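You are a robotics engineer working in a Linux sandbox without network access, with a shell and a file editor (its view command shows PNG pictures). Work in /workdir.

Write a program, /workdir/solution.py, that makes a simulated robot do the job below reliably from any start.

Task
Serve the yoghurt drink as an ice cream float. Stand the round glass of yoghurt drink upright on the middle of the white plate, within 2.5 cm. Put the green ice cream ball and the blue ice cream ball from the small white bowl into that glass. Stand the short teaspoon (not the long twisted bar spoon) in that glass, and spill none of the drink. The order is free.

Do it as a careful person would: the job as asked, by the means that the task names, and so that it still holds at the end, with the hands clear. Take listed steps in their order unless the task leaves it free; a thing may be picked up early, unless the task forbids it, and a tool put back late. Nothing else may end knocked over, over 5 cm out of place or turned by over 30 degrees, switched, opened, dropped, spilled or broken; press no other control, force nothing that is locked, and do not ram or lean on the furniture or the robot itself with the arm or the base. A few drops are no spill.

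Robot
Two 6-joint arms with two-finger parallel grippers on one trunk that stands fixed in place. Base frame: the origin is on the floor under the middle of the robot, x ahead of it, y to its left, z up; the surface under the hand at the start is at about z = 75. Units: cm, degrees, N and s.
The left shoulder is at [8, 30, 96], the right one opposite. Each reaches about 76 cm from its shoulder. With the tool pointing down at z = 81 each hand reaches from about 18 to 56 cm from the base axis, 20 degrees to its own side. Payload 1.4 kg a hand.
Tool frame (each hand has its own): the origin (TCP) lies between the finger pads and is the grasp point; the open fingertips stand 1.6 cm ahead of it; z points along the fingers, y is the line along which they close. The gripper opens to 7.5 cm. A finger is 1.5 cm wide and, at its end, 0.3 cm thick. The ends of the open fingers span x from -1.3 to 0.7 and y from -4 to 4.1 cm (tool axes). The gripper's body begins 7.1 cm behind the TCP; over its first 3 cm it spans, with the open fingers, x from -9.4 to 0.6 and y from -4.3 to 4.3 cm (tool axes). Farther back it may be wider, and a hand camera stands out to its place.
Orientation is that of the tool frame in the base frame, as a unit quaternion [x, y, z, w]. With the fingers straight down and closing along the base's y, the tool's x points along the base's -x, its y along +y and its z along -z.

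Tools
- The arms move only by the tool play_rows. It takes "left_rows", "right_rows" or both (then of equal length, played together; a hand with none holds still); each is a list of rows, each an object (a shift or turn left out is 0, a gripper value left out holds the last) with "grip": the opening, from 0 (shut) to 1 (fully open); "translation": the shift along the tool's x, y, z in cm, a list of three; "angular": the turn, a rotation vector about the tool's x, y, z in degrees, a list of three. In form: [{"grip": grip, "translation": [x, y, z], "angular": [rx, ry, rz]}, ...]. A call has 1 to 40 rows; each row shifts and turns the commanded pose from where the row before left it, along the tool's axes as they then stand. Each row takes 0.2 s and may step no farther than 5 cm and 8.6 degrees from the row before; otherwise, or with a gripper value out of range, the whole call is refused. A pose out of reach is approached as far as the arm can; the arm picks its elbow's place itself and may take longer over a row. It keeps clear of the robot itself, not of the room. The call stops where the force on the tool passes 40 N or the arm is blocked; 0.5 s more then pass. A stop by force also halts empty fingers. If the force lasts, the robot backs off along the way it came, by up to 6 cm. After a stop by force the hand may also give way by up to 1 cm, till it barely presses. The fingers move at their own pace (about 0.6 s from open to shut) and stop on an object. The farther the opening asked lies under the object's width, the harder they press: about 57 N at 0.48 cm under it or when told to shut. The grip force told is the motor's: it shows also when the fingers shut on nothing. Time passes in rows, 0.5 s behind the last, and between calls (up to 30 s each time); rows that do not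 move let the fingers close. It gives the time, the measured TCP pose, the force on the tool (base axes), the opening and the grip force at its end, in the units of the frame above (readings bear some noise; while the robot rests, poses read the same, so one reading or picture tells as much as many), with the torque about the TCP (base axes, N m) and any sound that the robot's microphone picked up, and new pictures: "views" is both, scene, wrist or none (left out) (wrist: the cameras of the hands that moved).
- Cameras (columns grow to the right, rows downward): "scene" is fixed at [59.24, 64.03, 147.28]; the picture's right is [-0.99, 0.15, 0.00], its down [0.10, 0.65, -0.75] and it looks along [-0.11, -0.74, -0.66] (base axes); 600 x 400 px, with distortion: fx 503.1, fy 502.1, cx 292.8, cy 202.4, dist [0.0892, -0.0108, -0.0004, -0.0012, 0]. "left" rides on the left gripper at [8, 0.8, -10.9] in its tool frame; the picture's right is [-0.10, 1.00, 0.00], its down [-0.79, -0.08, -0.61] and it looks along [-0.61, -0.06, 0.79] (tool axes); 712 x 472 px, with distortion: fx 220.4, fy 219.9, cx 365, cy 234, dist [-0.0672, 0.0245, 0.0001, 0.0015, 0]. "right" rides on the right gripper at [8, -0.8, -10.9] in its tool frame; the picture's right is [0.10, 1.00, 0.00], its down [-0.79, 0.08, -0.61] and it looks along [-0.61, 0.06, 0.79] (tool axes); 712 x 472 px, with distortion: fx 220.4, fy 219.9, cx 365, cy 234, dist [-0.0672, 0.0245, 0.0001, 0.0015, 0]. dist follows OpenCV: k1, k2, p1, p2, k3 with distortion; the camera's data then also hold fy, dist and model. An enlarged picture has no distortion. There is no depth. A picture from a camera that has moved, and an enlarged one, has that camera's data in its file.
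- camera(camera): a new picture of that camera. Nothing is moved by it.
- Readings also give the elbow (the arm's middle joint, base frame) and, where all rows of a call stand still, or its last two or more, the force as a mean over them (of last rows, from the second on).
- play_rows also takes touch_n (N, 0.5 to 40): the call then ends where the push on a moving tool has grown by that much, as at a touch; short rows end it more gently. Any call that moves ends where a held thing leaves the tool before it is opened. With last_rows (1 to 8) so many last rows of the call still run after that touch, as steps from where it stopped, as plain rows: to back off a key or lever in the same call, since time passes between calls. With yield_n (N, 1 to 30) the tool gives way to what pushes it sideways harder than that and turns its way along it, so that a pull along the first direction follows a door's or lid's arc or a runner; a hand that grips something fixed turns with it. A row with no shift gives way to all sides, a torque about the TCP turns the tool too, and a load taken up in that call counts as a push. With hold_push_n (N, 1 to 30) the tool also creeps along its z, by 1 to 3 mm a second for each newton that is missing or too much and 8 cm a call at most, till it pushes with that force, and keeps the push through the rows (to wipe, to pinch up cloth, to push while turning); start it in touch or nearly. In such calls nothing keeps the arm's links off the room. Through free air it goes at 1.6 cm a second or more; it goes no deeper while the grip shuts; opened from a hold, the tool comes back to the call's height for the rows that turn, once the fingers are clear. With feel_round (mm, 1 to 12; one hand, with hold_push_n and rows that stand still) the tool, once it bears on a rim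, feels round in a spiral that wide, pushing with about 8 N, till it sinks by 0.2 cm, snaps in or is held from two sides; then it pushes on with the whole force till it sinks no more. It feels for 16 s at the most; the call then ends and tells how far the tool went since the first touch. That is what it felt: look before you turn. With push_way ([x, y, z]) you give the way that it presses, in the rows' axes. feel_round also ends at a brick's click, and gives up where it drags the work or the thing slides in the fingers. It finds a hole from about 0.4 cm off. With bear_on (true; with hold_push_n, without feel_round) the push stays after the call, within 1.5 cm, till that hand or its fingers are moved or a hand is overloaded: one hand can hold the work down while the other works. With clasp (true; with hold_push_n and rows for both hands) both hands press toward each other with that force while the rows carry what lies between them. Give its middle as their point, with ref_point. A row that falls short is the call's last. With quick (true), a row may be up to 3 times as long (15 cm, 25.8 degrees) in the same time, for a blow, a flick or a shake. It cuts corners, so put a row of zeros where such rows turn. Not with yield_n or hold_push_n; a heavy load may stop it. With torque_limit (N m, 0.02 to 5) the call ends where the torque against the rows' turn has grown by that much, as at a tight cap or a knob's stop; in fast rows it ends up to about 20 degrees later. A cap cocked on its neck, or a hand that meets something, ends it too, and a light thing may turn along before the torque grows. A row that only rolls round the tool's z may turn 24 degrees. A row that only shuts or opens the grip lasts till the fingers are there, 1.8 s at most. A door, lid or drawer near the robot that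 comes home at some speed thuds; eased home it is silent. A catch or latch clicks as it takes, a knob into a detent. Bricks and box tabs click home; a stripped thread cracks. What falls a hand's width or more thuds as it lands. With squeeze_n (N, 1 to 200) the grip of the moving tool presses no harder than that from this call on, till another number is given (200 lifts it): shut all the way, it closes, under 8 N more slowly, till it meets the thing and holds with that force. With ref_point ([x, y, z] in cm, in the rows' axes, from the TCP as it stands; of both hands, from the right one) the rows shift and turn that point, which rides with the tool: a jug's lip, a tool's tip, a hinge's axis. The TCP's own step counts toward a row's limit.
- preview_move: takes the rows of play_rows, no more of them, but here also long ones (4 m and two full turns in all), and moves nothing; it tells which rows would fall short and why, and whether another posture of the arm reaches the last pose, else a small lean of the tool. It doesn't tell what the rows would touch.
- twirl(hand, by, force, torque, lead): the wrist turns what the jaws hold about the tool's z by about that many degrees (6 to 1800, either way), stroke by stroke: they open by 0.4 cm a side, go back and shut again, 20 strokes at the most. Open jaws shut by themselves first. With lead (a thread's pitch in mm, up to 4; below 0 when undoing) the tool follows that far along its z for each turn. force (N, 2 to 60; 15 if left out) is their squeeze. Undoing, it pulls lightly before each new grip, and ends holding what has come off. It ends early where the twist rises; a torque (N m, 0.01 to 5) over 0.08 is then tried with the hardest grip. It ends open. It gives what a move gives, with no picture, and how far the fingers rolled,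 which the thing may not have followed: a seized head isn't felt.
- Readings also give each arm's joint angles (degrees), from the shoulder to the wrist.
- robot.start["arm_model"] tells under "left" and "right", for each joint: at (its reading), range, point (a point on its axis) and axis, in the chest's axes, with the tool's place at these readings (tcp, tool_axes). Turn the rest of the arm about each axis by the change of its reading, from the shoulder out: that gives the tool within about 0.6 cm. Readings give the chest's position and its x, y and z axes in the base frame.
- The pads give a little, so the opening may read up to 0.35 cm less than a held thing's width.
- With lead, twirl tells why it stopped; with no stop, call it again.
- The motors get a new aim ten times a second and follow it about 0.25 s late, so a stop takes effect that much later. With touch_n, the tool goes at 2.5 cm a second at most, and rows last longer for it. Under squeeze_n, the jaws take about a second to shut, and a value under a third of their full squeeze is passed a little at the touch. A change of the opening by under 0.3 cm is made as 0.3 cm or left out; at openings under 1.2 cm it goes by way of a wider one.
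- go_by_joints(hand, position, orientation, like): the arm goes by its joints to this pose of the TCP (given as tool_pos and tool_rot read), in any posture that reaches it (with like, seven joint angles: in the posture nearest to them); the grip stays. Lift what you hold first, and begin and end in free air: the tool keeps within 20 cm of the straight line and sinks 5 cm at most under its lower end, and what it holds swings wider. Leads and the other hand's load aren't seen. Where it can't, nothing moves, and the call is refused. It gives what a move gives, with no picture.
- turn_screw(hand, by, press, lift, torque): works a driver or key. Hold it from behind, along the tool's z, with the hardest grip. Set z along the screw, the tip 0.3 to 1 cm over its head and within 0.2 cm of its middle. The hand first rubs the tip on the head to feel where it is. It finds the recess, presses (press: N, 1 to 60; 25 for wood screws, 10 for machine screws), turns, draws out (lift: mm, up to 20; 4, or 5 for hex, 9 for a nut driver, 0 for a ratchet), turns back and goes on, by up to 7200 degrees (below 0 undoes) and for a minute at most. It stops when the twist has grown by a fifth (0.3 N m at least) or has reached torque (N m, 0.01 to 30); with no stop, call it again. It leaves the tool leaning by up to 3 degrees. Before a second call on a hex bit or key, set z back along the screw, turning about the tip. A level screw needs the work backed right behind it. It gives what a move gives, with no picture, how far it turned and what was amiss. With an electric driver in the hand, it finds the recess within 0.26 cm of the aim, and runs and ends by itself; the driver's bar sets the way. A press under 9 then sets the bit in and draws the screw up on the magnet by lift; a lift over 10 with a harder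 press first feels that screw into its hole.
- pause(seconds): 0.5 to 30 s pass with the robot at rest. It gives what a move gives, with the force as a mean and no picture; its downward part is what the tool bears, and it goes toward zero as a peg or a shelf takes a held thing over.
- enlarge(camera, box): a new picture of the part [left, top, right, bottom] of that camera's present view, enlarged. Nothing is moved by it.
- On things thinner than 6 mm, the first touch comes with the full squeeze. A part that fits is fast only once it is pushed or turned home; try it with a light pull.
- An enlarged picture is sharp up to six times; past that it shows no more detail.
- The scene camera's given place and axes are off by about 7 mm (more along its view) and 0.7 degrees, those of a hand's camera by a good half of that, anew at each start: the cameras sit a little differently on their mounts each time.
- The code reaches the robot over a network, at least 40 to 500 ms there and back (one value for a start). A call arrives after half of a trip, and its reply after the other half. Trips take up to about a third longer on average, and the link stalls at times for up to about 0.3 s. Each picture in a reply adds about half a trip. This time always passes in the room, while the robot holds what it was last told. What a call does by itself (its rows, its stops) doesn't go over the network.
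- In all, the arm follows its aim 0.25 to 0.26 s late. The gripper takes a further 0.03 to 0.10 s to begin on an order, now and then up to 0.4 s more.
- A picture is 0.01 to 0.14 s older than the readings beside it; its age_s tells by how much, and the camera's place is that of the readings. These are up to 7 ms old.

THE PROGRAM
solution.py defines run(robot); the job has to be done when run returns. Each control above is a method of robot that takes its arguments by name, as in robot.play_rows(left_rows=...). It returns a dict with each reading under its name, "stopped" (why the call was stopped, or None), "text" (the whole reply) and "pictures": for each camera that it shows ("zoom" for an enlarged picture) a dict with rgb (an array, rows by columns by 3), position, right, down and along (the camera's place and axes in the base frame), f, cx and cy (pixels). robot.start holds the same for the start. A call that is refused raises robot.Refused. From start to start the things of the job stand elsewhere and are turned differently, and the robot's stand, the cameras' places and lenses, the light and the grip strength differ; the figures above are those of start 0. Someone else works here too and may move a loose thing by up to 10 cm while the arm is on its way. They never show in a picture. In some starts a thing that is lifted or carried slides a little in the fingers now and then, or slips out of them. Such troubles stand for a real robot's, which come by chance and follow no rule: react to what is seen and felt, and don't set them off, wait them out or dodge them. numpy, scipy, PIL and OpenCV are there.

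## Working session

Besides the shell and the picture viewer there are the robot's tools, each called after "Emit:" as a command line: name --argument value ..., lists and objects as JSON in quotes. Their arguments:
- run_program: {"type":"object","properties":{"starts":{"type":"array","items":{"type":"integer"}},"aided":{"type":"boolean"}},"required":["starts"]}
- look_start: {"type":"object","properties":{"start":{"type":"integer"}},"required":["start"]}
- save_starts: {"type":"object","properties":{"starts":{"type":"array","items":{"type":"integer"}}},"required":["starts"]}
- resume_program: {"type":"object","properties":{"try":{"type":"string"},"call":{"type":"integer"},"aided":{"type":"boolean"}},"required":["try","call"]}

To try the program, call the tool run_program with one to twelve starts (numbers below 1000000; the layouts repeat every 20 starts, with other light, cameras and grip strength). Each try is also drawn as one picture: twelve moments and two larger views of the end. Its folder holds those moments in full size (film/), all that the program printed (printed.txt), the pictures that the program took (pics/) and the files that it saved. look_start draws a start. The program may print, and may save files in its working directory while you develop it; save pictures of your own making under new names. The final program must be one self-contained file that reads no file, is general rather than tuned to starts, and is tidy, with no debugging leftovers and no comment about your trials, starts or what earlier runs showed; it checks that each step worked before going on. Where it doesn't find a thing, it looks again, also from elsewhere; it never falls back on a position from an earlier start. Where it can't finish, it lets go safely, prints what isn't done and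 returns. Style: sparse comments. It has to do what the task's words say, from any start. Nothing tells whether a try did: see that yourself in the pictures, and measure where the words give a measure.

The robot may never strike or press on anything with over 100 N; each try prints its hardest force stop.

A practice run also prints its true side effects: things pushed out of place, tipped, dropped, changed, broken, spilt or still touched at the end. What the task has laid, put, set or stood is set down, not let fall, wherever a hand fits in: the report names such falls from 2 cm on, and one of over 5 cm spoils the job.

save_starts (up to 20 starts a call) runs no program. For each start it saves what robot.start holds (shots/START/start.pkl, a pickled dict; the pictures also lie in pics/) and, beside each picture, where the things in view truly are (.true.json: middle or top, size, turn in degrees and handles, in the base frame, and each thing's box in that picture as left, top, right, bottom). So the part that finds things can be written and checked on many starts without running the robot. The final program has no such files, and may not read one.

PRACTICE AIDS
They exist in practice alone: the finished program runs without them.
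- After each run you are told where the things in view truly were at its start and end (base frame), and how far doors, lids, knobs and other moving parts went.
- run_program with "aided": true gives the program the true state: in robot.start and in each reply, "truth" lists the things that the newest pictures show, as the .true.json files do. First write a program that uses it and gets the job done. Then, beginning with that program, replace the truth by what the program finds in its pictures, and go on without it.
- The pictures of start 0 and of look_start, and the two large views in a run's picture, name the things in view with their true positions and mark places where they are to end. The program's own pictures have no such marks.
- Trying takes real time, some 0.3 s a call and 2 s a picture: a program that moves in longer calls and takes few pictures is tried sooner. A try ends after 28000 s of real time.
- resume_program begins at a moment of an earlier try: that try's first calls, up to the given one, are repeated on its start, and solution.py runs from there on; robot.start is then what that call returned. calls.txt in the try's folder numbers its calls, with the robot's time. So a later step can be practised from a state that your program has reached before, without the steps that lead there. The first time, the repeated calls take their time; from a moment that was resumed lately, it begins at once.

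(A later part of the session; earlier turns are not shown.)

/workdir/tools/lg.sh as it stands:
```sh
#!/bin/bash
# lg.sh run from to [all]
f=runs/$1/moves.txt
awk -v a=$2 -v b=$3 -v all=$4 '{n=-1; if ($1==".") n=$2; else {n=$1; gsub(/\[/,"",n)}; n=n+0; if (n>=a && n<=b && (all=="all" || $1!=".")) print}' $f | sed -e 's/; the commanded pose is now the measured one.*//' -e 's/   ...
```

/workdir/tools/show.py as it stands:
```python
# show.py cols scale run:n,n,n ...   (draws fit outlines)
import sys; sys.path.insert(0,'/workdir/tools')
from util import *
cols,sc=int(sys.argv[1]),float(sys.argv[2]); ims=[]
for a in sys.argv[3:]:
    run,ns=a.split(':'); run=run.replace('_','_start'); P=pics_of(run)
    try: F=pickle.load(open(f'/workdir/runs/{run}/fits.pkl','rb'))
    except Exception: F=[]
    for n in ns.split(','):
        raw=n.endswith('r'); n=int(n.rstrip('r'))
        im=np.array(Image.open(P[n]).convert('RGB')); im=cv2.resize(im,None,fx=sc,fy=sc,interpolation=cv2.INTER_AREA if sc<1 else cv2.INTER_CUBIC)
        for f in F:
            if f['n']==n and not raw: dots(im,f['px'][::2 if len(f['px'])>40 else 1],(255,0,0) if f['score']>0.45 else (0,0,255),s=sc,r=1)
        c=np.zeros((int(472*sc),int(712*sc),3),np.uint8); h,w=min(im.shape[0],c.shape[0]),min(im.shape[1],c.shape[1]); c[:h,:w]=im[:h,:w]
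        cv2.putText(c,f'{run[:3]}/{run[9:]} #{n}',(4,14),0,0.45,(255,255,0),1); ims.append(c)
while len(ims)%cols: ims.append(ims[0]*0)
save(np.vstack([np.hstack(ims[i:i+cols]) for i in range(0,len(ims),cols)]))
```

View /tmp/a.png

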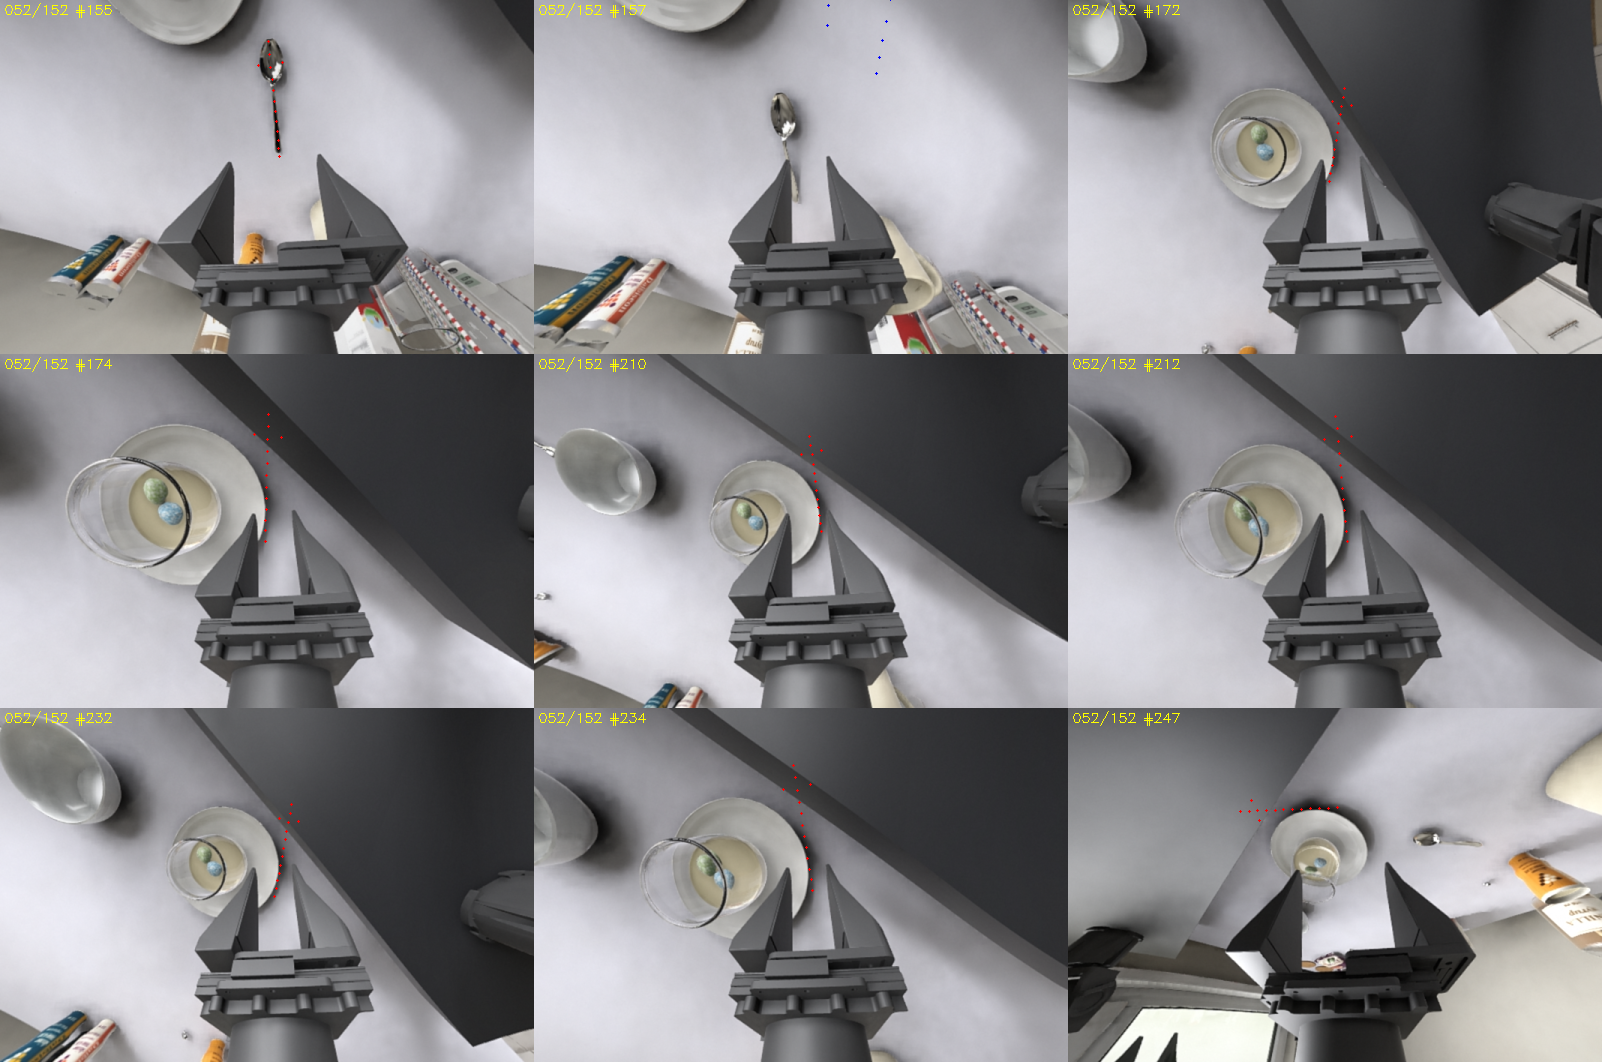

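```bash
cd /workdir && cat src/find.py; sed -n 1,88p src/room.py
```

```text
TABLE = 75.0
PLATFORM = np.array([[-30, -43, 0], [16, 43, 84]])
PLATE_R, PLATE_H, PLATE_FLOOR = 8.42, 1.9, 0.6
BOWL_R, BOWL_H, BOWL_FLOOR = 5.8, 4.6, 0.5
BALLS, BALL_R, BALL_IN_HAND = ('green', 'blue'), 1.2, np.array([-0.1, 0, 0.9])
GLASS_Z = np.array([0, 0.3, 0.8, 1.5, 2.2, 3, 4, 5, 6, 7, 8, 8.8])
GLASS_R = np.array([2.66, 3.22, 3.6, 3.88, 3.99, 4.03, 4.0, 3.88, 3.68, 3.45, 3.22, 3.08])
RIM_R, RIM_H, DRINK_R, DRINK_H = 3.1, 9.05, 3.8, 3.2
SPOON_L = 14.0


def channels(rgb):
    """Log brightness, yellowness and greenness."""
    r, g, b = np.log(rgb.astype(np.float32) + 12).transpose(2, 0, 1)
    return np.dstack([(r + g + b) / 3, (r + g) / 2 - b, g - (r + b) / 2])


def tinge(colour, d):
    """How far a difference in those channels looks like a ball's colour: 0 to 1."""
    cold, warm = d[..., 2] - d[..., 1] / 2, d[..., 1] + 2 * d[..., 2] / 3
    return (np.minimum(cold / 0.06, warm / 0.2) if colour == 'green' else np.minimum(cold / 0.15, -d[..., 1] / 0.15)).clip(0, 1)


def blur(img, sigma):
    return cv2.GaussianBlur(img, (0, 0), sigma)


def correlate(img, kernel):
    return cv2.filter2D(img.astype(np.float32), -1, kernel.astype(np.float32), borderType=cv2.BORDER_CONSTANT)


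class Plan:
    """A picture resampled onto level planes; rows run along x, columns along y."""

    def __init__(self, view, xs=(12, 90), ys=(-55, 60), cell=0.2):
        self.view, self.cell = view, cell
        self.x, self.y = np.arange(*xs, cell), np.arange(*ys, cell)
        self.source = channels(view.rgb)
        centre = np.array([self.x.mean(), self.y.mean(), TABLE])
        per_cell = view.K[0, 0] * cell / np.linalg.norm(centre - view.p)
        if per_cell > 1.5:
            self.source = blur(self.source, 0.4 * per_cell)

    @classmethod
    def around(cls, view, centre, reach, cell):
        return cls(view, (centre[0] - reach, centre[0] + reach), (centre[1] - reach, centre[1] + reach), cell)

    def distance(self, centre):
        return np.hypot(self.x[:, None] - centre[0], self.y - centre[1])

    def points(self, z):
        return np.stack(np.broadcast_arrays(self.x[:, None], self.y[None], z), -1)

    def covered(self, z):
        """How far each place lies behind the edge of the robot's platform, as the camera sees it."""
        pts, eye = self.points(z), self.view.p
        overhead = pts + (eye - pts) * np.clip((PLATFORM[1, 2] - z) / (eye[2] - z), 0, 1)
        return np.minimum(PLATFORM[1, 0] - np.minimum(pts[..., 0] + 1, overhead[..., 0]), PLATFORM[1, 1] - np.abs(overhead[..., 1]))

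    def layer(self, z):
        pts = self.points(z)
        px = self.view.project(pts).astype(np.float32)
        img = cv2.remap(self.source, px[..., 0], px[..., 1], cv2.INTER_LINEAR, borderMode=cv2.BORDER_REPLICATE)
        return img, self.view.sees(pts, 2) & (self.covered(z) < 0)

    def offsets(self, reach):
        a = np.arange(-np.ceil(reach / self.cell), np.ceil(reach / self.cell) + 1) * self.cell
        return np.meshgrid(a, a, indexing='ij')

    def ring(self, z, radius, floor=0.012):
        """How well the edges round each place follow a level circle: 1 at most."""
        img, seen = self.layer(z)
        g = blur(img[..., 0], 0.8)
        gx, gy = cv2.Sobel(g, -1, 0, 1) / 8, cv2.Sobel(g, -1, 1, 0) / 8
        norm = seen / (blur(gx * gx + gy * gy, 1.0) + floor ** 2)
        dx, dy = self.offsets(radius + 1)
        k = np.exp(-0.5 * ((np.hypot(dx, dy) - radius) / (0.8 * self.cell)) ** 2)
        k, a = k / k.sum(), 2 * np.arctan2(dy, dx)
        return correlate((gx * gx - gy * gy) * norm, k * np.cos(a)) + correlate(2 * gx * gy * norm, k * np.sin(a))

    def disc(self, img, outer, inner=-1.0):
        r = np.hypot(*self.offsets(outer))
        k = (r <= outer) & (r > inner)
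        return correlate(img, k / k.sum())

    def peaks(self, score, count=3, apart=4.0):
        score, out = score.copy(), []
        for _ in range(count):
            i, j = np.unravel_index(score.argmax(), score.shape)
            out.append((float(score[i, j]), np.array([self.x[i], self.y[j]])))
            score[self.distance(out[-1][1]) < apart] = -np.inf
        return out

    def table_colour(self):
        img, seen = self.layer(TABLE)
        return np.median(img[seen] if seen.any() else self.source.reshape(-1, 3), axis=0)

    def plate(self):
        return self.ring(TABLE + PLATE_H, PLATE_R)

    def bowl(self):
        img, _ = self.layer(TABLE + BOWL_H)
        return self.ring(TABLE + BOWL_H, BOWL_R - 0.1) * np.minimum(self.disc(self.plain(img), BOWL_R - 0.8) / 0.3, 1)

    def glass(self, foot=TABLE):
        ref = self.table_colour()
        img, seen = self.layer(foot + DRINK_H)
        d = img - ref
        drink = np.clip(np.maximum(d[..., 1] / 0.2, (img[..., 0] - 5.35) / 0.1), 0, 1) * (d[..., 0] > -0.3) * (d[..., 1] < 0.6) * seen
        fill = self.disc(drink, DRINK_R - 0.5)
        return fill * (self.ring(foot + RIM_H, RIM_R) + self.ring(foot + DRINK_H, DRINK_R)).clip(0)

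    def plain(self, img):
        """How much each place looks like bare counter or white china."""
        d = img - self.table_colour()
        gx, gy = np.gradient(blur(img[..., 0], 0.2 / self.cell), self.cell)
        odd = (d[..., 0] / 0.7) ** 4 + (d[..., 1] / 0.16) ** 2 + (d[..., 2] / 0.08) ** 2 + (gx * gx + gy * gy) / 0.35 ** 2
        return np.exp(-odd)

    def tint(self, colour, z):
        img, seen = self.layer(z)
        return tinge(colour, img - self.table_colour()) * seen

    def ball(self, colour, z):
        img, tint = self.layer(z)[0], self.tint(colour, z)
        spot = self.disc(tint, BALL_R - 0.2) - 1.5 * self.disc(tint, BALL_R + 1.6, BALL_R + 0.7)
        return spot * np.minimum(self.disc(self.plain(img), BALL_R + 3, BALL_R + 0.7) / 0.5, 1)

    def median(self, img, reach):
        scale, offset = np.array([40, 80, 80]), np.array([0, 128, 128])
        levels = (img * scale + offset).round().clip(0, 255).astype(np.uint8)
        return (cv2.medianBlur(levels, 2 * int(reach / self.cell) + 1) - offset) / scale

    def marks(self, img, fine):
        """How far each place stands out, and how plain it is. With fine, shadows and dishes count as background."""
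        if fine:
            mark = np.tanh(((img - self.median(img, 0.8)) ** 2).sum(-1) / 0.11 ** 2)
            return mark, 1 - mark
        ground = np.where([True, False, False], self.median(img, 3.5), self.table_colour())
        mark = np.tanh(((img - ground) ** 2).sum(-1) / 0.2 ** 2)
        for score, centre in self.peaks(self.plate(), 1):
            if score > 0.6:
                mark *= np.where(np.abs(self.distance(centre) - PLATE_R) < 1.0, 0.5, 1)
        return mark, self.plain(img)

    def spoons(self, z=TABLE, headings=range(0, 360, 6), where=True, fine=False):
        """The likeliest teaspoons, each as score, middle and way from handle to bowl. A part may lie under the platform."""
        (img, seen), depth = self.layer(z + 0.7), self.covered(z + 0.7)
        mark, plain = self.marks(img, fine)
        mark = mark * self.view.sees(self.points(z + 0.7), 2) * (depth < 1.2)
        under, clear = depth > -0.5, seen & (depth < -2)
        metal, plain = np.where(under, 0.55, mark), plain * clear
        dx, dy = self.offsets(SPOON_L / 2 + 3)
        best, heading = np.full(seen.shape, -1.0), np.zeros(seen.shape)

        def mean(img, part):
            return correlate(img, part / part.sum())
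        for h in np.radians(headings):
            u, v = dx * np.cos(h) + dy * np.sin(h), dy * np.cos(h) - dx * np.sin(h)
            oval, off, handle = np.hypot((u - 4.8) / 2.15, v / 1.45), np.abs(v), (u > -6.6) & (u < 1.8)
            neck, grip = mean(metal, handle & (u > -2) & (off < 0.22)), mean(metal, handle & (u < -2) & (off < 0.3))
            flank = np.maximum(*(mean(mark, handle & (side * v > 0.8) & (side * v < 1.6)) for side in (1, -1)))
            beyond = np.maximum(*(mean(mark, (side * u > 7.7) & (side * u < 10) & (off < 0.4)) for side in (1, -1)))
            cup = mean(metal, oval < 0.9) - mean(mark, (oval > 1.3) & (oval < 1.8))
            around = (np.abs(u) < 9.5) & (off < 3.5) & (oval > 1.5) & ((off > 1.3) | (u < -8))
            score = cup.clip(0) ** 0.4 * ((neck - flank).clip(0) * (grip - flank).clip(0) * (grip - 0.7 * beyond).clip(0)) ** 0.2
            score *= np.minimum((mean(plain, around) + 0.05) / (0.75 * mean(clear, around) + 0.07), 1)
            score *= (4 - 5 * mean(under, (np.abs(u) < 7) & (off < 0.3))).clip(0, 1)
            heading[score > best], best = h, np.maximum(best, score)
        for score, xy in self.peaks(best * where, 3, 6.0):
            h = heading.flat[self.distance(xy).argmin()]
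            way = np.array([np.cos(h), np.sin(h), 0])
            if not self.long_stem(mark, xy + 4.8 * way[:2], h):
                yield score, np.r_[xy, z], way

    def long_stem(self, mark, scoop, heading):
        """Whether the stem runs on past where a teaspoon's would end."""
        angle = heading + np.radians(np.linspace(-12, 12, 33))[:, None, None]
        back, aside = np.arange(3, 17, 0.25)[:, None], np.array([-0.9, 0, 0.9])
        x, y = scoop[0] - back * np.cos(angle) - aside * np.sin(angle), scoop[1] - back * np.sin(angle) + aside * np.cos(angle)
        across = map_coordinates(mark, [(x - self.x[0]) / self.cell, (y - self.y[0]) / self.cell], order=1)
        ridge = across[..., 1] - across[..., ::2].max(-1)
        ridge = ridge[ridge.sum(1).argmax()]
        return ridge[back[:, 0] > 13].mean() > max(0.4 * ridge[back[:, 0] < 11].mean(), 0.1)


CLUTTER_H = 11.0
PROFILES = {
    'plate': np.array([[0, PLATE_FLOOR], [4.3, PLATE_FLOOR], [PLATE_R - 0.2, PLATE_H], [PLATE_R, PLATE_H]]),
    'bowl': np.array([[0, BOWL_FLOOR], [3.2, BOWL_FLOOR], [3.7, 1.3], [4.5, 2.3], [5.1, 3.5], [BOWL_R - 0.35, BOWL_H], [BOWL_R, BOWL_H]]),
    'glass': np.array([[0, DRINK_H], [2.9, DRINK_H], [2.95, 9.2], [3.3, 9.2], [4.1, 4.0]]),
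    'ball': np.array([[0, BALL_R], [0.6, 1.05], [1.05, 0.6], [BALL_R, 0]])}


def box_points(x, y, z):
    return np.stack(np.meshgrid(x, y, z), -1).reshape(-1, 3)


def hand_points(width):
    """Points on the fingers, the gripper's body, the camera and the wrist, in the tool frame."""
    depth = np.array([0, 0.4, 0.8, 1.3, 1.8, 2.3, 2.9, 3.5, 4.2, 5, 6, 7.7])
    thick = np.interp(depth, [0, 2.7, 7.7], [0.25, 0.7, 2.6])
    fingers = [np.c_[0.65 - part * (1.25 + 0.85 * depth), side * (width / 2 + thick), 1.6 - depth] for part in (0, 0.5, 1) for side in (1, -1)]
    return np.vstack(fingers + [box_points(np.linspace(-9.4, 0.6, 5), np.linspace(-4.4, 4.4, 5), [-7.1, -10]),
                                box_points([-8, -1], [-3.5, 3.5], [-14, -19, -24, -28]),
                                box_points([7, 8.7, 10.4], [-2.2, 0, 2.2], [-10.2, -13.4]), box_points([1, 4], [-1.5, 1.5], [-13, -16])])


def glass_points():
    return np.vstack([circle(z, r, 16)[:, :3] for z, r in ((0, 2.9), (0.8, 3.7), (3, 4.15), (6, 3.8), (9.3, 3.4))])


def spoon_points(centre, way):
    side = np.cross(UP, way)
    return np.vstack([centre + np.linspace(-7, 7, 12)[:, None] * way, centre + 4.8 * way + 1.45 * side, centre + 4.8 * way - 1.45 * side])


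def distance_table(profile):
    r, z = np.meshgrid(np.arange(0, 25, 0.05), np.arange(-5, 25, 0.05), indexing='ij')
    inside = z < np.interp(r, *profile.T, right=-9)
    return 0.05 * (distance_transform_edt(~inside) - distance_transform_edt(inside))


class Room:
    """Where things were last seen, and how far points are from them."""

    def __init__(self):
        self.at = {}
        self.tables = {kind: distance_table(profile) for kind, profile in PROFILES.items()}
        self.clutter = None

    def ground(self, p):
        tops = [self.at[n][2] + np.interp(np.linalg.norm(flat(p - self.at[n])), *PROFILES[n].T, right=-9) for n in ('plate', 'bowl') if n in self.at]
        return max(tops + [TABLE])

    def gap(self, pts, name):
        d, table = pts - self.at[name], self.tables[name if name in PROFILES else 'ball']
        i, j = np.hypot(d[..., 0], d[..., 1]) / 0.05, (d[..., 2] + 5) / 0.05
        return table[i.clip(0, table.shape[0] - 1).astype(int), j.clip(0, table.shape[1] - 1).astype(int)].min(-1)

    def clearance(self, pts, skip=()):
        """The least distance of each set of points from the robot's platform and the things."""
        gaps = [np.linalg.norm(pts - pts.clip(*PLATFORM), axis=-1).min(-1) - 0.5]
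        gaps += [self.gap(pts, name) for name in self.at if name not in skip]
        if self.clutter is not None and 'clutter' not in skip:
            corner, cell, distance = self.clutter
            i, j = np.moveaxis(((pts[..., :2] - corner) / cell).clip(0, np.array(distance.shape) - 1).astype(int), -1, 0)
            gaps.append(np.maximum(distance[i, j], pts[..., 2] - TABLE - CLUTTER_H).min(-1))
        return np.min(gaps, axis=0)

    def map_clutter(self, looks, centre, way):
        """Takes whatever shows round the spoon, and is neither bare counter nor known, for a tall thing."""
        shown = free = False
        for look in looks:
            plan = Plan.around(look, centre, 26, 0.25)
            img, seen = plan.layer(TABLE)
            bare = plan.plain(img) > 0.84
            for name, radius, height in (('plate', PLATE_R, PLATE_H), ('bowl', BOWL_R, BOWL_H), ('glass', 4, 9.2)):
                for z in np.linspace(0, height, 4) if name in self.at else ():
                    scale = (look.p[2] - TABLE) / max(look.p[2] - TABLE - z, 3)
                    bare |= plan.distance(look.p + scale * (self.at[name] - look.p)) < radius * scale + 2.5
            for spot in spoon_points(centre, way):
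                bare |= plan.distance(spot) < 2.0
            busy = cv2.morphologyEx((seen & ~bare).astype(np.uint8), cv2.MORPH_CLOSE, np.ones((5, 5), np.uint8)) > 0
            shown, free = shown | seen, free | (seen & ~busy)
        busy = (shown & ~free & (plan.x[:, None] > PLATFORM[1, 0] + 3)).astype(np.uint8)
        busy = cv2.morphologyEx(busy, cv2.MORPH_OPEN, cv2.getStructuringElement(cv2.MORPH_ELLIPSE, (17, 17)), borderValue=0)
        self.clutter = (np.array([plan.x[0], plan.y[0]]), plan.cell, distance_transform_edt(busy == 0) * plan.cell) if busy.any() else None

    def shift_clutter(self, by):
        if self.clutter is not None:
            self.clutter[0][:] += by[:2]
```

```bash
cd /workdir && sed -n 1,27p src/see.py; sed -n 44,179p src/see.py
```

```text
ANY, DARK, YELLOW = (0.0, 0.0, 0.0), (1.0, 0.0, 0.0), (0.0, -1.5, 0.0)
FINGER_EDGE = np.array([[.65, 1.85, -4], [.65, .68, -1.1], [.65, .22, 1.5], [.65, .13, 1.6], [.65, 0, 1.6], [-.6, 0, 1.6], [-1.7, 0, .4]])
FINGER_HULL = np.array([[.65, 0, 1.6], [.65, .25, 1.6], [-.6, 0, 1.6], [.65, 2.7, -6.1], [-7, 0, -6.1], [-7, 2.7, -6.1], [.65, 0, -7.1]])
BODY_HULL = np.array([[x, y, z] for x in (0.7, -9.4) for y in (-4.6, 4.6) for z in (-6.6, -10)] + [[-3, y, -15] for y in (-4, 4)])


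def circle(z, r, count, sign=ANY):
    a = 2 * np.pi * (np.arange(count) + 0.5) / count
    out = np.c_[np.cos(a), np.sin(a), 0 * a]
    return np.hstack([out * r + z * UP, np.cross(UP, out), out, np.tile(sign, (count, 1)), np.ones((count, 1))])


def contour(eye, z, inset, sign):
    """Where the line of sight grazes the glass."""
    r = np.interp(z, GLASS_Z, GLASS_R) - inset
    slope = (np.interp(z + 0.2, GLASS_Z, GLASS_R) - np.interp(z - 0.2, GLASS_Z, GLASS_R)) / 0.4
    c = (r + slope * (eye[2] - z)) / np.hypot(*eye[:2])
    rows = []
    for side in (1, -1):
        a = np.arctan2(eye[1], eye[0]) + side * np.arccos(c.clip(-1, 1))
        pts, normal = np.c_[r * np.cos(a), r * np.sin(a), z], np.c_[np.cos(a), np.sin(a), -slope]
        rows.append(np.c_[pts, unit(np.cross(normal, pts - eye)), unit(normal), np.tile(sign, (len(z), 1)), np.abs(c) < 0.98])
    return np.vstack(rows)



def ball_outline(colour):
    def outline(eye):
        rows = circle(0, BALL_R - 0.07, 60, (0, -1, -1.5) if colour == 'green' else (0, 1.5, 0))
        facing = Rot.align_vectors([unit(eye)], [UP])[0].as_matrix()
        rows[:, :9] = (rows[:, :9].reshape(-1, 3, 3) @ facing.T).reshape(-1, 9)
        return rows
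    return outline


def scoop_outline(axis, side):
    """The rim of the teaspoon's bowl, round its middle."""
    rows = circle(0, 1, 70)
    u, v = rows[:, :2].T
    pts = np.outer(2.15 * u, axis) + np.outer(1.4 * v * (1 - 0.12 * u), side)
    rows[:, :9] = np.c_[pts, unit(np.roll(pts, -1, 0) - np.roll(pts, 1, 0)), unit(pts)]
    return lambda eye: rows


class Look(View):
    """A hand camera's picture, with the tool's pose and the part of it that the hand leaves open."""

    def __init__(self, pic, mount, width):
        super().__init__(pic)
        self.tool = self.R @ mount['R'].T
        self.tcp, self.width = self.p - self.tool @ mount['p'], width
        self.remount(mount['error'])
        self.blurs = {}
        cover = np.zeros(self.rgb.shape[:2], np.uint8)
        for hull in ((FINGER_HULL + [0, width / 2, 0]), (FINGER_HULL + [0, width / 2, 0]) * [1, -1, 1], BODY_HULL):
            cv2.fillConvexPoly(cover, cv2.convexHull(self.project(self.tcp + hull @ self.tool.T).astype(np.int32)), 1)
        self.open = cv2.dilate(cover, np.ones((7, 7), np.uint8)) == 0

    def smoothed(self, sigma):
        if sigma not in self.blurs:
            self.blurs[sigma] = blur(linear(self.rgb), sigma)
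        return self.blurs[sigma]

    def hiding(self, pts):
        look = copy.copy(self)
        cover = cv2.fillConvexPoly(np.zeros(self.open.shape, np.uint8), cv2.convexHull(self.project(pts).clip(-2000, 2000).astype(np.int32)), 1)
        look.open = self.open & (cover == 0)
        return look

    def remount(self, error):
        self.p, self.R = self.p + self.tool @ error[:3], self.R @ rotvec([0, 0, error[3]])
        return self

    def tilted(self, tilt):
        look, turn = copy.copy(self), rotvec([*tilt, 0])
        look.p, look.R, look.tool = self.tcp + turn @ (self.p - self.tcp), turn @ self.R, turn @ self.tool
        return look

    def mount_error(self):
        """How the camera sits off its mount, from where the fingers show."""
        steps = [np.linspace(a, b, max(2, int(np.linalg.norm(b - a) / 0.12)), endpoint=False) for a, b in zip(FINGER_EDGE, FINGER_EDGE[1:])]
        edge = np.vstack(steps) + [0, self.width / 2, 0]
        mid, along = (edge[1:] + edge[:-1]) / 2, unit(edge[1:] - edge[:-1])
        pts, tangent = (np.vstack([a, a * [1, -1, 1]]) @ self.tool.T for a in (mid, along))
        side = np.repeat([1, -1], len(mid))[:, None]

        def outline(x):
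            look = copy.copy(self).remount(x)
            px = look.project(self.tcp + pts)
            t = unit(look.project(self.tcp + pts + 0.02 * tangent) - px)
            return px, np.c_[-t[:, 1], t[:, 0]] * side, np.tile(DARK, (len(px), 1)), np.ones(len(px), bool)
        shifts = np.array(list(itertools.product((-0.45, 0, 0.45), (-0.3, 0, 0.3), (-0.8, 0, 0.8)))) @ self.R.T @ self.tool
        spread = np.array([0.4, 0.4, 0.5, 0.01])
        return max((fit_outline(self, outline, np.r_[shift, 0], np.zeros(4), spread, (14, 10, 6, 4, 3), floor=0.028) for shift in shifts),
                   key=lambda fit: fit[1])

    def seeds(self, shape, mean, spread, count):
        """The likeliest of many random poses, by the edges near their outlines."""
        x = mean + spread * np.random.default_rng(0).normal(size=(count, 5))
        rows = shape(self.tilted(mean[3:]).p - mean[:3])
        rows = rows[rows[:, 12] > 0][::3]
        turn = rotvec(np.c_[x[:, 3:], np.zeros(count)])
        pts = self.tcp + (x[:, None, :3] + rows[:, :3] - self.tcp) @ turn
        px, seen = self.project(pts), self.sees(pts, 3)
        t = unit(self.project(pts + 0.02 * rows[:, 3:6]) - px + 1e-9)
        normal = np.stack([t[..., 1], -t[..., 0]], -1)
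        normal *= np.sign(((self.project(pts + 0.02 * rows[:, 6:9]) - px) * normal).sum(-1))[..., None]
        gy, gx = np.gradient(self.smoothed(1.0)[..., 0])
        norm = 1 / (blur(gx * gx + gy * gy, 3.0) + 0.006 ** 2)
        lines = blur(np.dstack([(gx * gx - gy * gy) * norm, 2 * gx * gy * norm]), 2.5)
        down, across = (sample(g, px) for g in np.gradient(self.smoothed(3.0), axis=(0, 1)))
        nx, ny = normal[..., 0], normal[..., 1]
        c, s = np.moveaxis(sample(lines, px), -1, 0)
        step = ((across * nx[..., None] + down * ny[..., None]) * rows[:, 9:12]).sum(-1)
        hit = np.where(rows[:, 9:12].any(axis=1), np.tanh(step / 0.018), c * (nx * nx - ny * ny) + s * 2 * nx * ny)
        score = (hit * seen).sum(1) / (seen.sum(1) + 0.25 * len(rows)) - 0.004 * (((x - mean) / spread) ** 2).sum(1)
        return x[np.argsort(-score)[:5]]

    def measure(self, shape, foot, reach, tilt=(0, 0), height=0.8, lean=4.0):
        """Fits a round thing near foot, and the hand's unread tilt with it. Gives foot, tilt and the fit's score."""
        mean = np.r_[foot, tilt]
        spread = np.array([reach, reach, height, np.radians(lean), np.radians(lean)])

        def outline(x):
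            look = self.tilted(x[3:])
            rows = shape(look.p - x[:3])
            pts = rows[:, :3] + x[:3]
            return *trace(look, pts, rows[:, 3:6], rows[:, 6:9]), rows[:, 9:12], look.sees(pts, 4) & (rows[:, 12] > 0)
        fits = [fit_outline(self, outline, x, mean, spread, (12, 8, 5, 3, 2.5)) for x in self.seeds(shape, mean, spread, int(3000 + 700 * reach ** 2))]
        x, score = max(((x, score - 0.01 * max((((x - mean) / spread) ** 2).sum() - 6, 0)) for x, score in fits), key=lambda fit: fit[1])
        self.debug = outline(x), fits  #D
        return x[:3], x[3:], score

    def afloat(self, colour, foot):
        """How clearly a ball shows on the drink."""
        plan = Plan.around(self, foot, 14, 0.1)
        return float(plan.disc(plan.tint(colour, foot[2] + DRINK_H + 0.4), 0.7)[plan.distance(foot) < 2.9].max())

    def in_hand(self, colour):
        """Whether a ball shows between the fingertips; a highlight may bleach most of it."""
        disc = np.vstack([circle(0, radius, count)[:, :3] for radius, count in ((0.35, 6), (0.65, 12), (0.9, 18))])
        img, px = channels(self.rgb), self.project(self.tcp + self.tool @ BALL_IN_HAND + disc @ self.R.T)
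        return np.percentile(tinge(colour, sample(blur(img, 1.5), px[None]) - np.median(img[self.open], axis=0)), 75) > 0.35

    def handle(self, foot):
        """How clearly an unbroken rod, other than the glass's rim, runs from the drink up past the rim."""
        a, b, r, s = np.random.default_rng(0).uniform(size=(4, 12000))
        low, high = (np.c_[radius * np.cos(2 * np.pi * angle), radius * np.sin(2 * np.pi * angle), 0 * angle + z]
                     for angle, radius, z in ((a, 2.3 * np.sqrt(r), DRINK_H), (b, 2.2 + s, RIM_H)))
        pts = foot + low[:, None] + (high - low)[:, None] * np.linspace(0.3, 1.55, 39)[:, None]
        scale = self.K[0, 0] / np.linalg.norm(foot + 7 * UP - self.p)
        px, img, ridge = self.project(pts), self.smoothed(max(0.7, 0.05 * scale)), 0
        run = px[:, -1] - px[:, 0]
        normal = scale * unit(run)[:, None, ::-1] * [1, -1]
        for aside, width in itertools.product((-0.06, 0, 0.06), (0.16, 0.36)):
            left, middle, right = (sample(img, px + (aside + k * width) * normal) for k in (-1, 0, 1))
            ridge = np.maximum(ridge, np.sqrt(((middle - left) * (middle - right)).sum(-1).clip(0)) / np.maximum(middle[..., 0], 0.5))
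        radius = np.linalg.norm((self.on_plane(px, foot[2] + RIM_H) - foot)[..., :2], axis=-1)
        on_rim, sticks_out = np.abs(radius - RIM_R) < 0.4, (radius[:, -1] > RIM_R + 1.2) & (np.linalg.norm(run, axis=1) > 4.5 * scale)
        faintest = np.sort(np.where(on_rim, 1, ridge * self.sees(pts, 6)), axis=1)[:, 3]
        return float((faintest * (on_rim.mean(1) < 0.4) * sticks_out).max())
```

```bash
cd /workdir && cat runs/052_start155/printed.txt | cut -c1-170; n=$(grep -n "spoon touch" runs/052_start155/moves.txt | head -1 | cut -d: -f1); sed -n "$((n-1)),$((n+42))p" runs/052_start155/moves.txt | sed -e 's/; the commanded pose is now the measured one.*//' -e 's/  */ /g' | cut -c1-170
```

```text
the glass is not there yet: the left arm halted: stopped in row 4 (left hand): the held thing left the tool; the commanded pose is now the measured one
the teaspoon is not there yet: the left arm halted: stopped in row 3 (left hand): the held thing left the tool; the commanded pose is now the measured one
trying again: the teaspoon is out of reach
trying again: the teaspoon is out of reach
trying again: the teaspoon is out of reach
trying again: the teaspoon is out of reach
trying again: the teaspoon is out of reach
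trying again: the teaspoon is out of reach
not done: the teaspoon is not seen in the glass
[262 510s] spent {'play_rows': (185, 786), 'camera': (72, 84), 'pause': (2, 27), 'enlarge': (3, 7)} 1066
 . 165 l n=2 p=[27.61 31.2 76.54] lag=[0.4 0.07 1.05] [ 0.1 -0.3 0.1] F=[-1.3, -0.5, 9.9] w=3.16 0.1 
[165 269s] spoon touch [ 0.05 0.02 -0.06]
 . 166 l n=6 p=[27.75 31.13 76.51] lag=[ 0.54 -0. 1.02] [ 0. -0.5 0.1] F=[0.2, -0.5, 10.7] w=0.6 49.4 
 . 167 l n=5 p=[26.98 31.16 79.9 ] lag=[-0.23 0.03 -0.09] [-0.2 0.7 -0.1] F=[1.8, -1.2, -3.7] w=0.62 24.7 
 . 168 l n=1 p=[28.56 30.66 80.25] lag=[0.17 0.14 0.26] [-0.1 -0.6 -0.3] F=[-2.7, 1.8, 0.1] w=0.62 25.0 
 . 169 l n=17 p=[29.38 29.82 80.39] lag=[0.19 0.03 0.05] [ 0.1 0.2 -0.9] F=[2.7, 0.1, -1.7] w=0.62 25.3 
 . 170 l n=2 p=[29.47 29.88 78.67] lag=[0.28 0.09 0.33] [ 0.2 -0.2 -0.5] F=[0.2, -0.9, 1.8] w=0.62 25.1 
 . 171 l n=2 p=[29.35 29.82 78.29] lag=[ 0.23 -0. 0.35] [ 0.2 -0.2 -0.5] F=[-1.9, 0.3, 0.5] w=0.62 24.6 
 . 172 l n=2 p=[29.36 29.85 77.86] lag=[ 0.23 -0.04 0.32] [ 0.2 -0.2 -0.4] F=[-0.1, -1.0, 2.2] w=0.62 25.2 
 . 173 l n=2 p=[29.31 29.92 77.38] lag=[ 0.19 -0.02 0.24] [ 0.1 -0.1 -0.3] F=[0.1, -0.5, 1.7] w=0.62 24.8 
 . 174 l n=2 p=[29.42 29.94 77.04] lag=[ 0.27 -0.01 0.3 ] [ 0.2 -0.2 -0.3] F=[0.3, -0.3, 1.2] w=0.62 25.3 
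 . 175 l n=2 p=[29.39 29.92 76.69] lag=[ 0.28 -0.02 0.35] [ 0.2 -0.2 -0.3] F=[0.6, -1.1, 1.9] w=0.62 25.0 
 . 176 l n=2 p=[29.4 29.92 76.64] lag=[ 0.31 -0.03 0.7 ] [ 0.2 -0.3 -0.2] F=[-1.0, -1.1, 6.9] w=0.62 25.6 
 . 177 l n=2 p=[29.4 29.92 76.62] lag=[ 0.31 -0.03 1.08] [-0.1 -0.2 -0.2] F=[-2.9, -0.7, 11.7] w=0.62 25.8 
 . 178 l n=2 p=[29.37 29.92 76.68] lag=[-0.03 0. 0.06] [ 0. 0. -0.] F=[-0.9, -1.1, 0.1] w=0.62 25.9 
 . 179 l n=4 p=[28.42 29.86 76.74] lag=[-0.98 -0.06 0.12] [-0.1 2.3 -0.2] F=[-0.9, 0.1, 3.4] w=3.2 0.0 
 . 180 l n=12 p=[29.26 30.05 87.54] lag=[-0.14 0.13 -0.34] [0.3 0.7 0. ] F=[1.0, -0.7, -2.5] w=3.22 0.1 
 . 181 l n=18 p=[26.04 31.36 91.84] lag=[0.27 0.06 0.21] [ 0.1 -0.3 0.4] F=[5.3, -1.0, 2.6] w=7.5 0.1 
[182 297s] fit spoon [29.8 31.53 75. ] 90 score 0.74 d=[0.4 0.33 0. ] 1 tcp [26.03 31.35 91.82]
 . 183 l n=4 p=[36.02 31.91 93.58] lag=[-0.27 -0.04 0.04] [-0. 0.3 0.1] F=[-5.5, -0.6, -1.7] w=7.5 0.1 
 . 185 l n=21 p=[30.13 27.34 86.86] lag=[ 0.33 -0.16 0.16] [-0.8 -0.8 0.4] F=[-0.1, 1.5, 1.3] w=7.5 0.0 
[186 309s] fit spoon [29.18 31.41 75. ] 90 score 0.79 d=[-0.22 0.21 0. ] 1 tcp [30.15 27.35 86.82]
[186 309s] spoon plan left (-3.9, 25, 1, 0, True)
[186 309s] place None
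 . 187 l n=7 p=[29.21 27.51 80.31] lag=[ 0.36 -0.02 0.26] [-0.4 -0.2 -0.1] F=[1.9, -0.9, 0.8] w=7.5 0.1 
[188 312s] fit spoon [28.88 31.23 75. ] 90 score 0.77 d=[-0.52 0.03 0. ] 1 tcp [29.2 27.55 80.26]
 . 189 l n=3 p=[29.2 27.56 80.32] lag=[0.35 0.03 0.27] [-0.3 -0.3 0.1] F=[0.8, 0.8, 1.0] w=3.22 0.1 
 . 190 l n=3 p=[28.79 27.22 78.24] lag=[0.27 0.05 0.31] [ 0. -0.3 -0.1] F=[-0.3, 1.3, 1.9] w=3.22 0.1 
 . 191 l n=2 p=[28.77 27.21 77.81] lag=[0.2 0.05 0.28] [ 0.1 -0.1 -0. ] F=[-0.6, 1.2, 0.4] w=3.22 0.0 
 . 192 l n=2 p=[28.78 27.19 77.47] lag=[0.14 0.04 0.34] [ 0.2 -0. 0. ] F=[-0.8, 1.8, 2.0] w=3.22 0.1 
 . 193 l n=2 p=[28.81 27.23 77.08] lag=[0.12 0.07 0.35] [ 0.1 -0.1 -0. ] F=[-0.2, 0.7, 2.8] w=3.22 0.0 
 . 194 l n=2 p=[28.75 27.28 76.75] lag=[0.02 0.14 0.42] [0.2 0.2 0.1] F=[-1.0, 0.8, 2.5] w=3.22 0.1 
 . 195 l n=2 p=[28.76 27.29 76.72] lag=[-0.05 0.2 0.79] [ 0.5 0. -0.1] F=[-2.2, 0.6, 4.8] w=3.2 0.0 
 . 196 l n=2 p=[28.82 27.31 76.67] lag=[0.01 0.22 1.14] [ 1.3 0.1 -0.4] F=[-4.3, 0.4, 8.6] w=3.2 0.2 
[196 322s] spoon touch [-0.06 0.11 -0.03]
 . 197 l n=6 p=[29.46 27.25 76.63] lag=[0.65 0.16 1.1 ] [ 1.5 -1.3 -0.8] F=[-1.1, -1.5, 6.8] w=0.7 27.5 
 . 198 l n=13 p=[28.82 27.26 87.67] lag=[ 0.01 0.17 -0.23] [ 0.3 0.4 -0.2] F=[2.5, -2.0, -2.5] w=0.7 27.3 
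 . 199 l n=29 p=[32.15 9.21 99.2 ] lag=[0.11 0.26 0.32] [ 0.5 -0.3 -0.1] F=[-0.7, 2.3, 0.8] w=0.7 27.4 
[200 335s] scoop 0.74 [ 9.21 -0.59 6.47] was [9.13 0. 6.43]
[200 335s] fit glass [37.74 3.99 76.52] tilt [2.8 0.1] score 0.69 d=[-0.16 -0.21 0.92] tcp [32.2 9.21 99.14]
[200 335s] TRUE spoon [32.3, 9.8, 94.5] yaw 144.0 tilt 75 [87.5, 101.6]
 . 201 l n=6 p=[35.58 5.59 98.01] lag=[-0.34 0.38 -0.32] [ 0.8 0.8 -0.2] F=[-5.4, 4.5, -3.0] w=0.7 27.5 
 . 202 l n=1 p=[36.14 5.28 98.91] lag=[-0.22 0.19 -0.06] [ 0.2 -0. -0.1] F=[-2.7, 2.1, -1.7] w=0.7 27.0 
 . 203 l n=1 p=[36.17 5.31 98.91] lag=[-0.08 0.03 0.2 ] [ 0.2 -0. -0.1] F=[-1.0, 0.1, -0.2] w=0.7 27.3 
```

```bash
cd /workdir && W=160 tools/lg.sh 052_start155 203 216 all; W=160 tools/lg.sh 052_start155 217 240 | grep -v "fit glass\|fit plate"; python3 tools/show.py 3 0.75 052_155:204,208,213,215,220,224 2>&1 | tail -1
```

```text
 . 203 l n=1 p=[36.17 5.31 98.91] lag=[-0.08 0.03 0.2 ] [ 0.2 -0. -0.1] F=[-1.0, 0.1, -0.2] w=0.7 27.3 
 . 204 l n=1 p=[36.07 5.41 98.57] lag=[-0.03 -0.03 0.12] [ 0.4 0.2 -0.1] F=[1.0, -0.9, 1.4] w=0.7 27.9 
[205 342s] scoop 0.78 [ 9.19 -0.6 6.43] was [ 9.21 -0.59 6.47]
[205 342s] fit glass [37.47 4.18 76.5 ] tilt [3.8 1.4] score 0.69 d=[-0.43 -0.02 0.9 ] tcp [36.09 5.38 98.57]
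[205 342s] TRUE spoon [36.1, 5.8, 93.9] yaw 145.0 tilt 75 [86.8, 100.9]
 . 206 l n=4 p=[38.81 3.34 98.29] lag=[-0.3 0.2 -0.12] [0.6 0.5 0.1] F=[-4.4, 2.4, -1.9] w=0.7 26.4 
 . 207 l n=1 p=[39.21 2.97 98.65] lag=[-0.16 0.06 0.01] [0.3 0.1 0.1] F=[-3.4, 1.5, -2.5] w=0.7 27.1 
 . 208 l n=3 p=[39.28 2.97 98.43] lag=[-0.01 -0.02 0.49] [ 0.1 -0.1 0.1] F=[1.1, -1.6, 2.2] w=0.7 26.8 
 . 209 l n=3 p=[39.33 3. 97.83] lag=[0.04 0.01 0.59] [ 0.1 -0.1 0.2] F=[-1.1, 0.3, 2.1] w=0.7 27.3 
 . 210 l n=3 p=[39.13 3.08 96.93] lag=[-0.01 0.02 0.39] [0.2 0.1 0.1] F=[-0.1, -0.3, 1.5] w=0.7 26.8 
 . 211 l n=3 p=[39.21 3.02 96.41] lag=[ 0.1 -0.05 0.57] [-0.2 -0.4 0.2] F=[-0.4, 0.6, 3.1] w=0.0 45.5 stopped in row 3 (left hand): the held thing left the tool
[212 353s] trouble the left arm halted: stopped in row 3 (left hand): the held thing left the tool
 . 213 l n=7 p=[33.51 7.42 93.52] lag=[-0.12 0.09 0.02] [-0. -0.3 0. ] F=[0.2, 0.9, -0.9] w=7.5 0.1 
[214 355s] fit glass [37.41 4.07 76.06] tilt [2.6 2. ] score 0.7 d=[-0.49 -0.13 0.46] tcp [33.51 7.41 93.46]
[214 355s] afloat [0.84, 0.68] ['blue', 'glass', 'green', 'spoon']
[215 355s] handle 0.02
[215 355s] fit plate [37.46 4.02 75.16] tilt [ 0.1 -1.3] score 0.78 d=[-0.14 -0.28 0.16] tcp [33.51 7.41 93.46]
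[215 355s] off the middle [-0.06 0.05 0.89]
 . 216 l n=9 p=[27.17 4.9 93.36] lag=[-0.04 0.02 -0.14] [0.6 0.6 0. ] F=[2.8, -3.9, 0.9] w=7.5 0.1 
[217 360s] afloat [0.96, 0.64] ['blue', 'glass', 'green', 'spoon']
[218 360s] handle 0.01
[218 360s] off the middle [-0.02 -0.04 0.61]
[220 367s] afloat [0.7, 0.59] ['blue', 'glass', 'green', 'spoon']
[221 367s] handle 0.01
[221 367s] off the middle [0.09 0.23 0.96]
[223 371s] fit spoon [34.31 -3.37 75.7 ] 102 score 0.65 d=[ 0.31 -1.27 0.7 ] -4 tcp [36.4 5.31 93.57]
[230 392s] fit spoon [33.06 0.88 75. ] 107 score 0.66 d=[-0.94 2.98 0. ] 1 tcp [34.41 -8.09 91.44]
[230 392s] spoon plan right (-3.9, 0, -1, 0, False)
[230 392s] trouble the teaspoon is out of reach
[232 398s] fit spoon [39.06 12.38 76.23] -108 score 0.31 d=[ 5.06 14.48 1.23] 146 tcp [30.1 -2.02 93.05]
[232 398s] fit spoon [43.06 6.26 76.23] -138 score 0.3 d=[9.06 8.36 1.23] 116 tcp [30.1 -2.02 93.05]
[232 398s] fit spoon [28.81 9.13 76.23] -102 score 0.35 d=[-5.19 11.23 1.23] 152 tcp [30.1 -2.02 93.05]
[232 398s] fit spoon [33.06 -0.49 76.23] 102 score 0.33 d=[-0.94 1.61 1.23] -4 tcp [30.1 -2.02 93.05]
[232 398s] fit spoon [42.19 6.88 76.23] -150 score 0.31 d=[8.19 8.98 1.23] 104 tcp [30.1 -2.02 93.05]
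[234 408s] fit spoon [33.69 -0.36 75.7 ] 108 score 0.63 d=[-0.31 1.74 0.7 ] 2 tcp [37.64 0.94 93.59]
[236 416s] trouble the teaspoon is out of reach
[238 419s] fit spoon [32.07 -6.61 76.35] 48 score 0.32 d=[-1.93 -4.51 1.35] -58 tcp [30.83 -2.69 92.95]
[238 419s] fit spoon [43.32 6.64 76.35] -138 score 0.27 d=[9.32 8.74 1.35] 116 tcp [30.83 -2.69 92.95]
[238 419s] fit spoon [29.07 9.64 76.35] -108 score 0.34 d=[-4.93 11.74 1.35] 146 tcp [30.83 -2.69 92.95]
[238 419s] fit spoon [33.19 -0.86 76.35] 102 score 0.34 d=[-0.81 1.24 1.35] -4 tcp [30.83 -2.69 92.95]
[238 419s] fit spoon [42.57 6.77 76.35] -144 score 0.32 d=[8.57 8.87 1.35] 110 tcp [30.83 -2.69 92.95]
[240 430s] fit spoon [33.69 -0.36 75.7 ] 108 score 0.64 d=[-0.31 1.74 0.7 ] 2 tcp [37.57 1.01 93.58]
KeyError: 204
```

```bash
cd /workdir && python3 tools/show.py 3 0.75 052_155:205,214,217,223,230,234 2>&1 | tail -1
```

```text
(no output)
```

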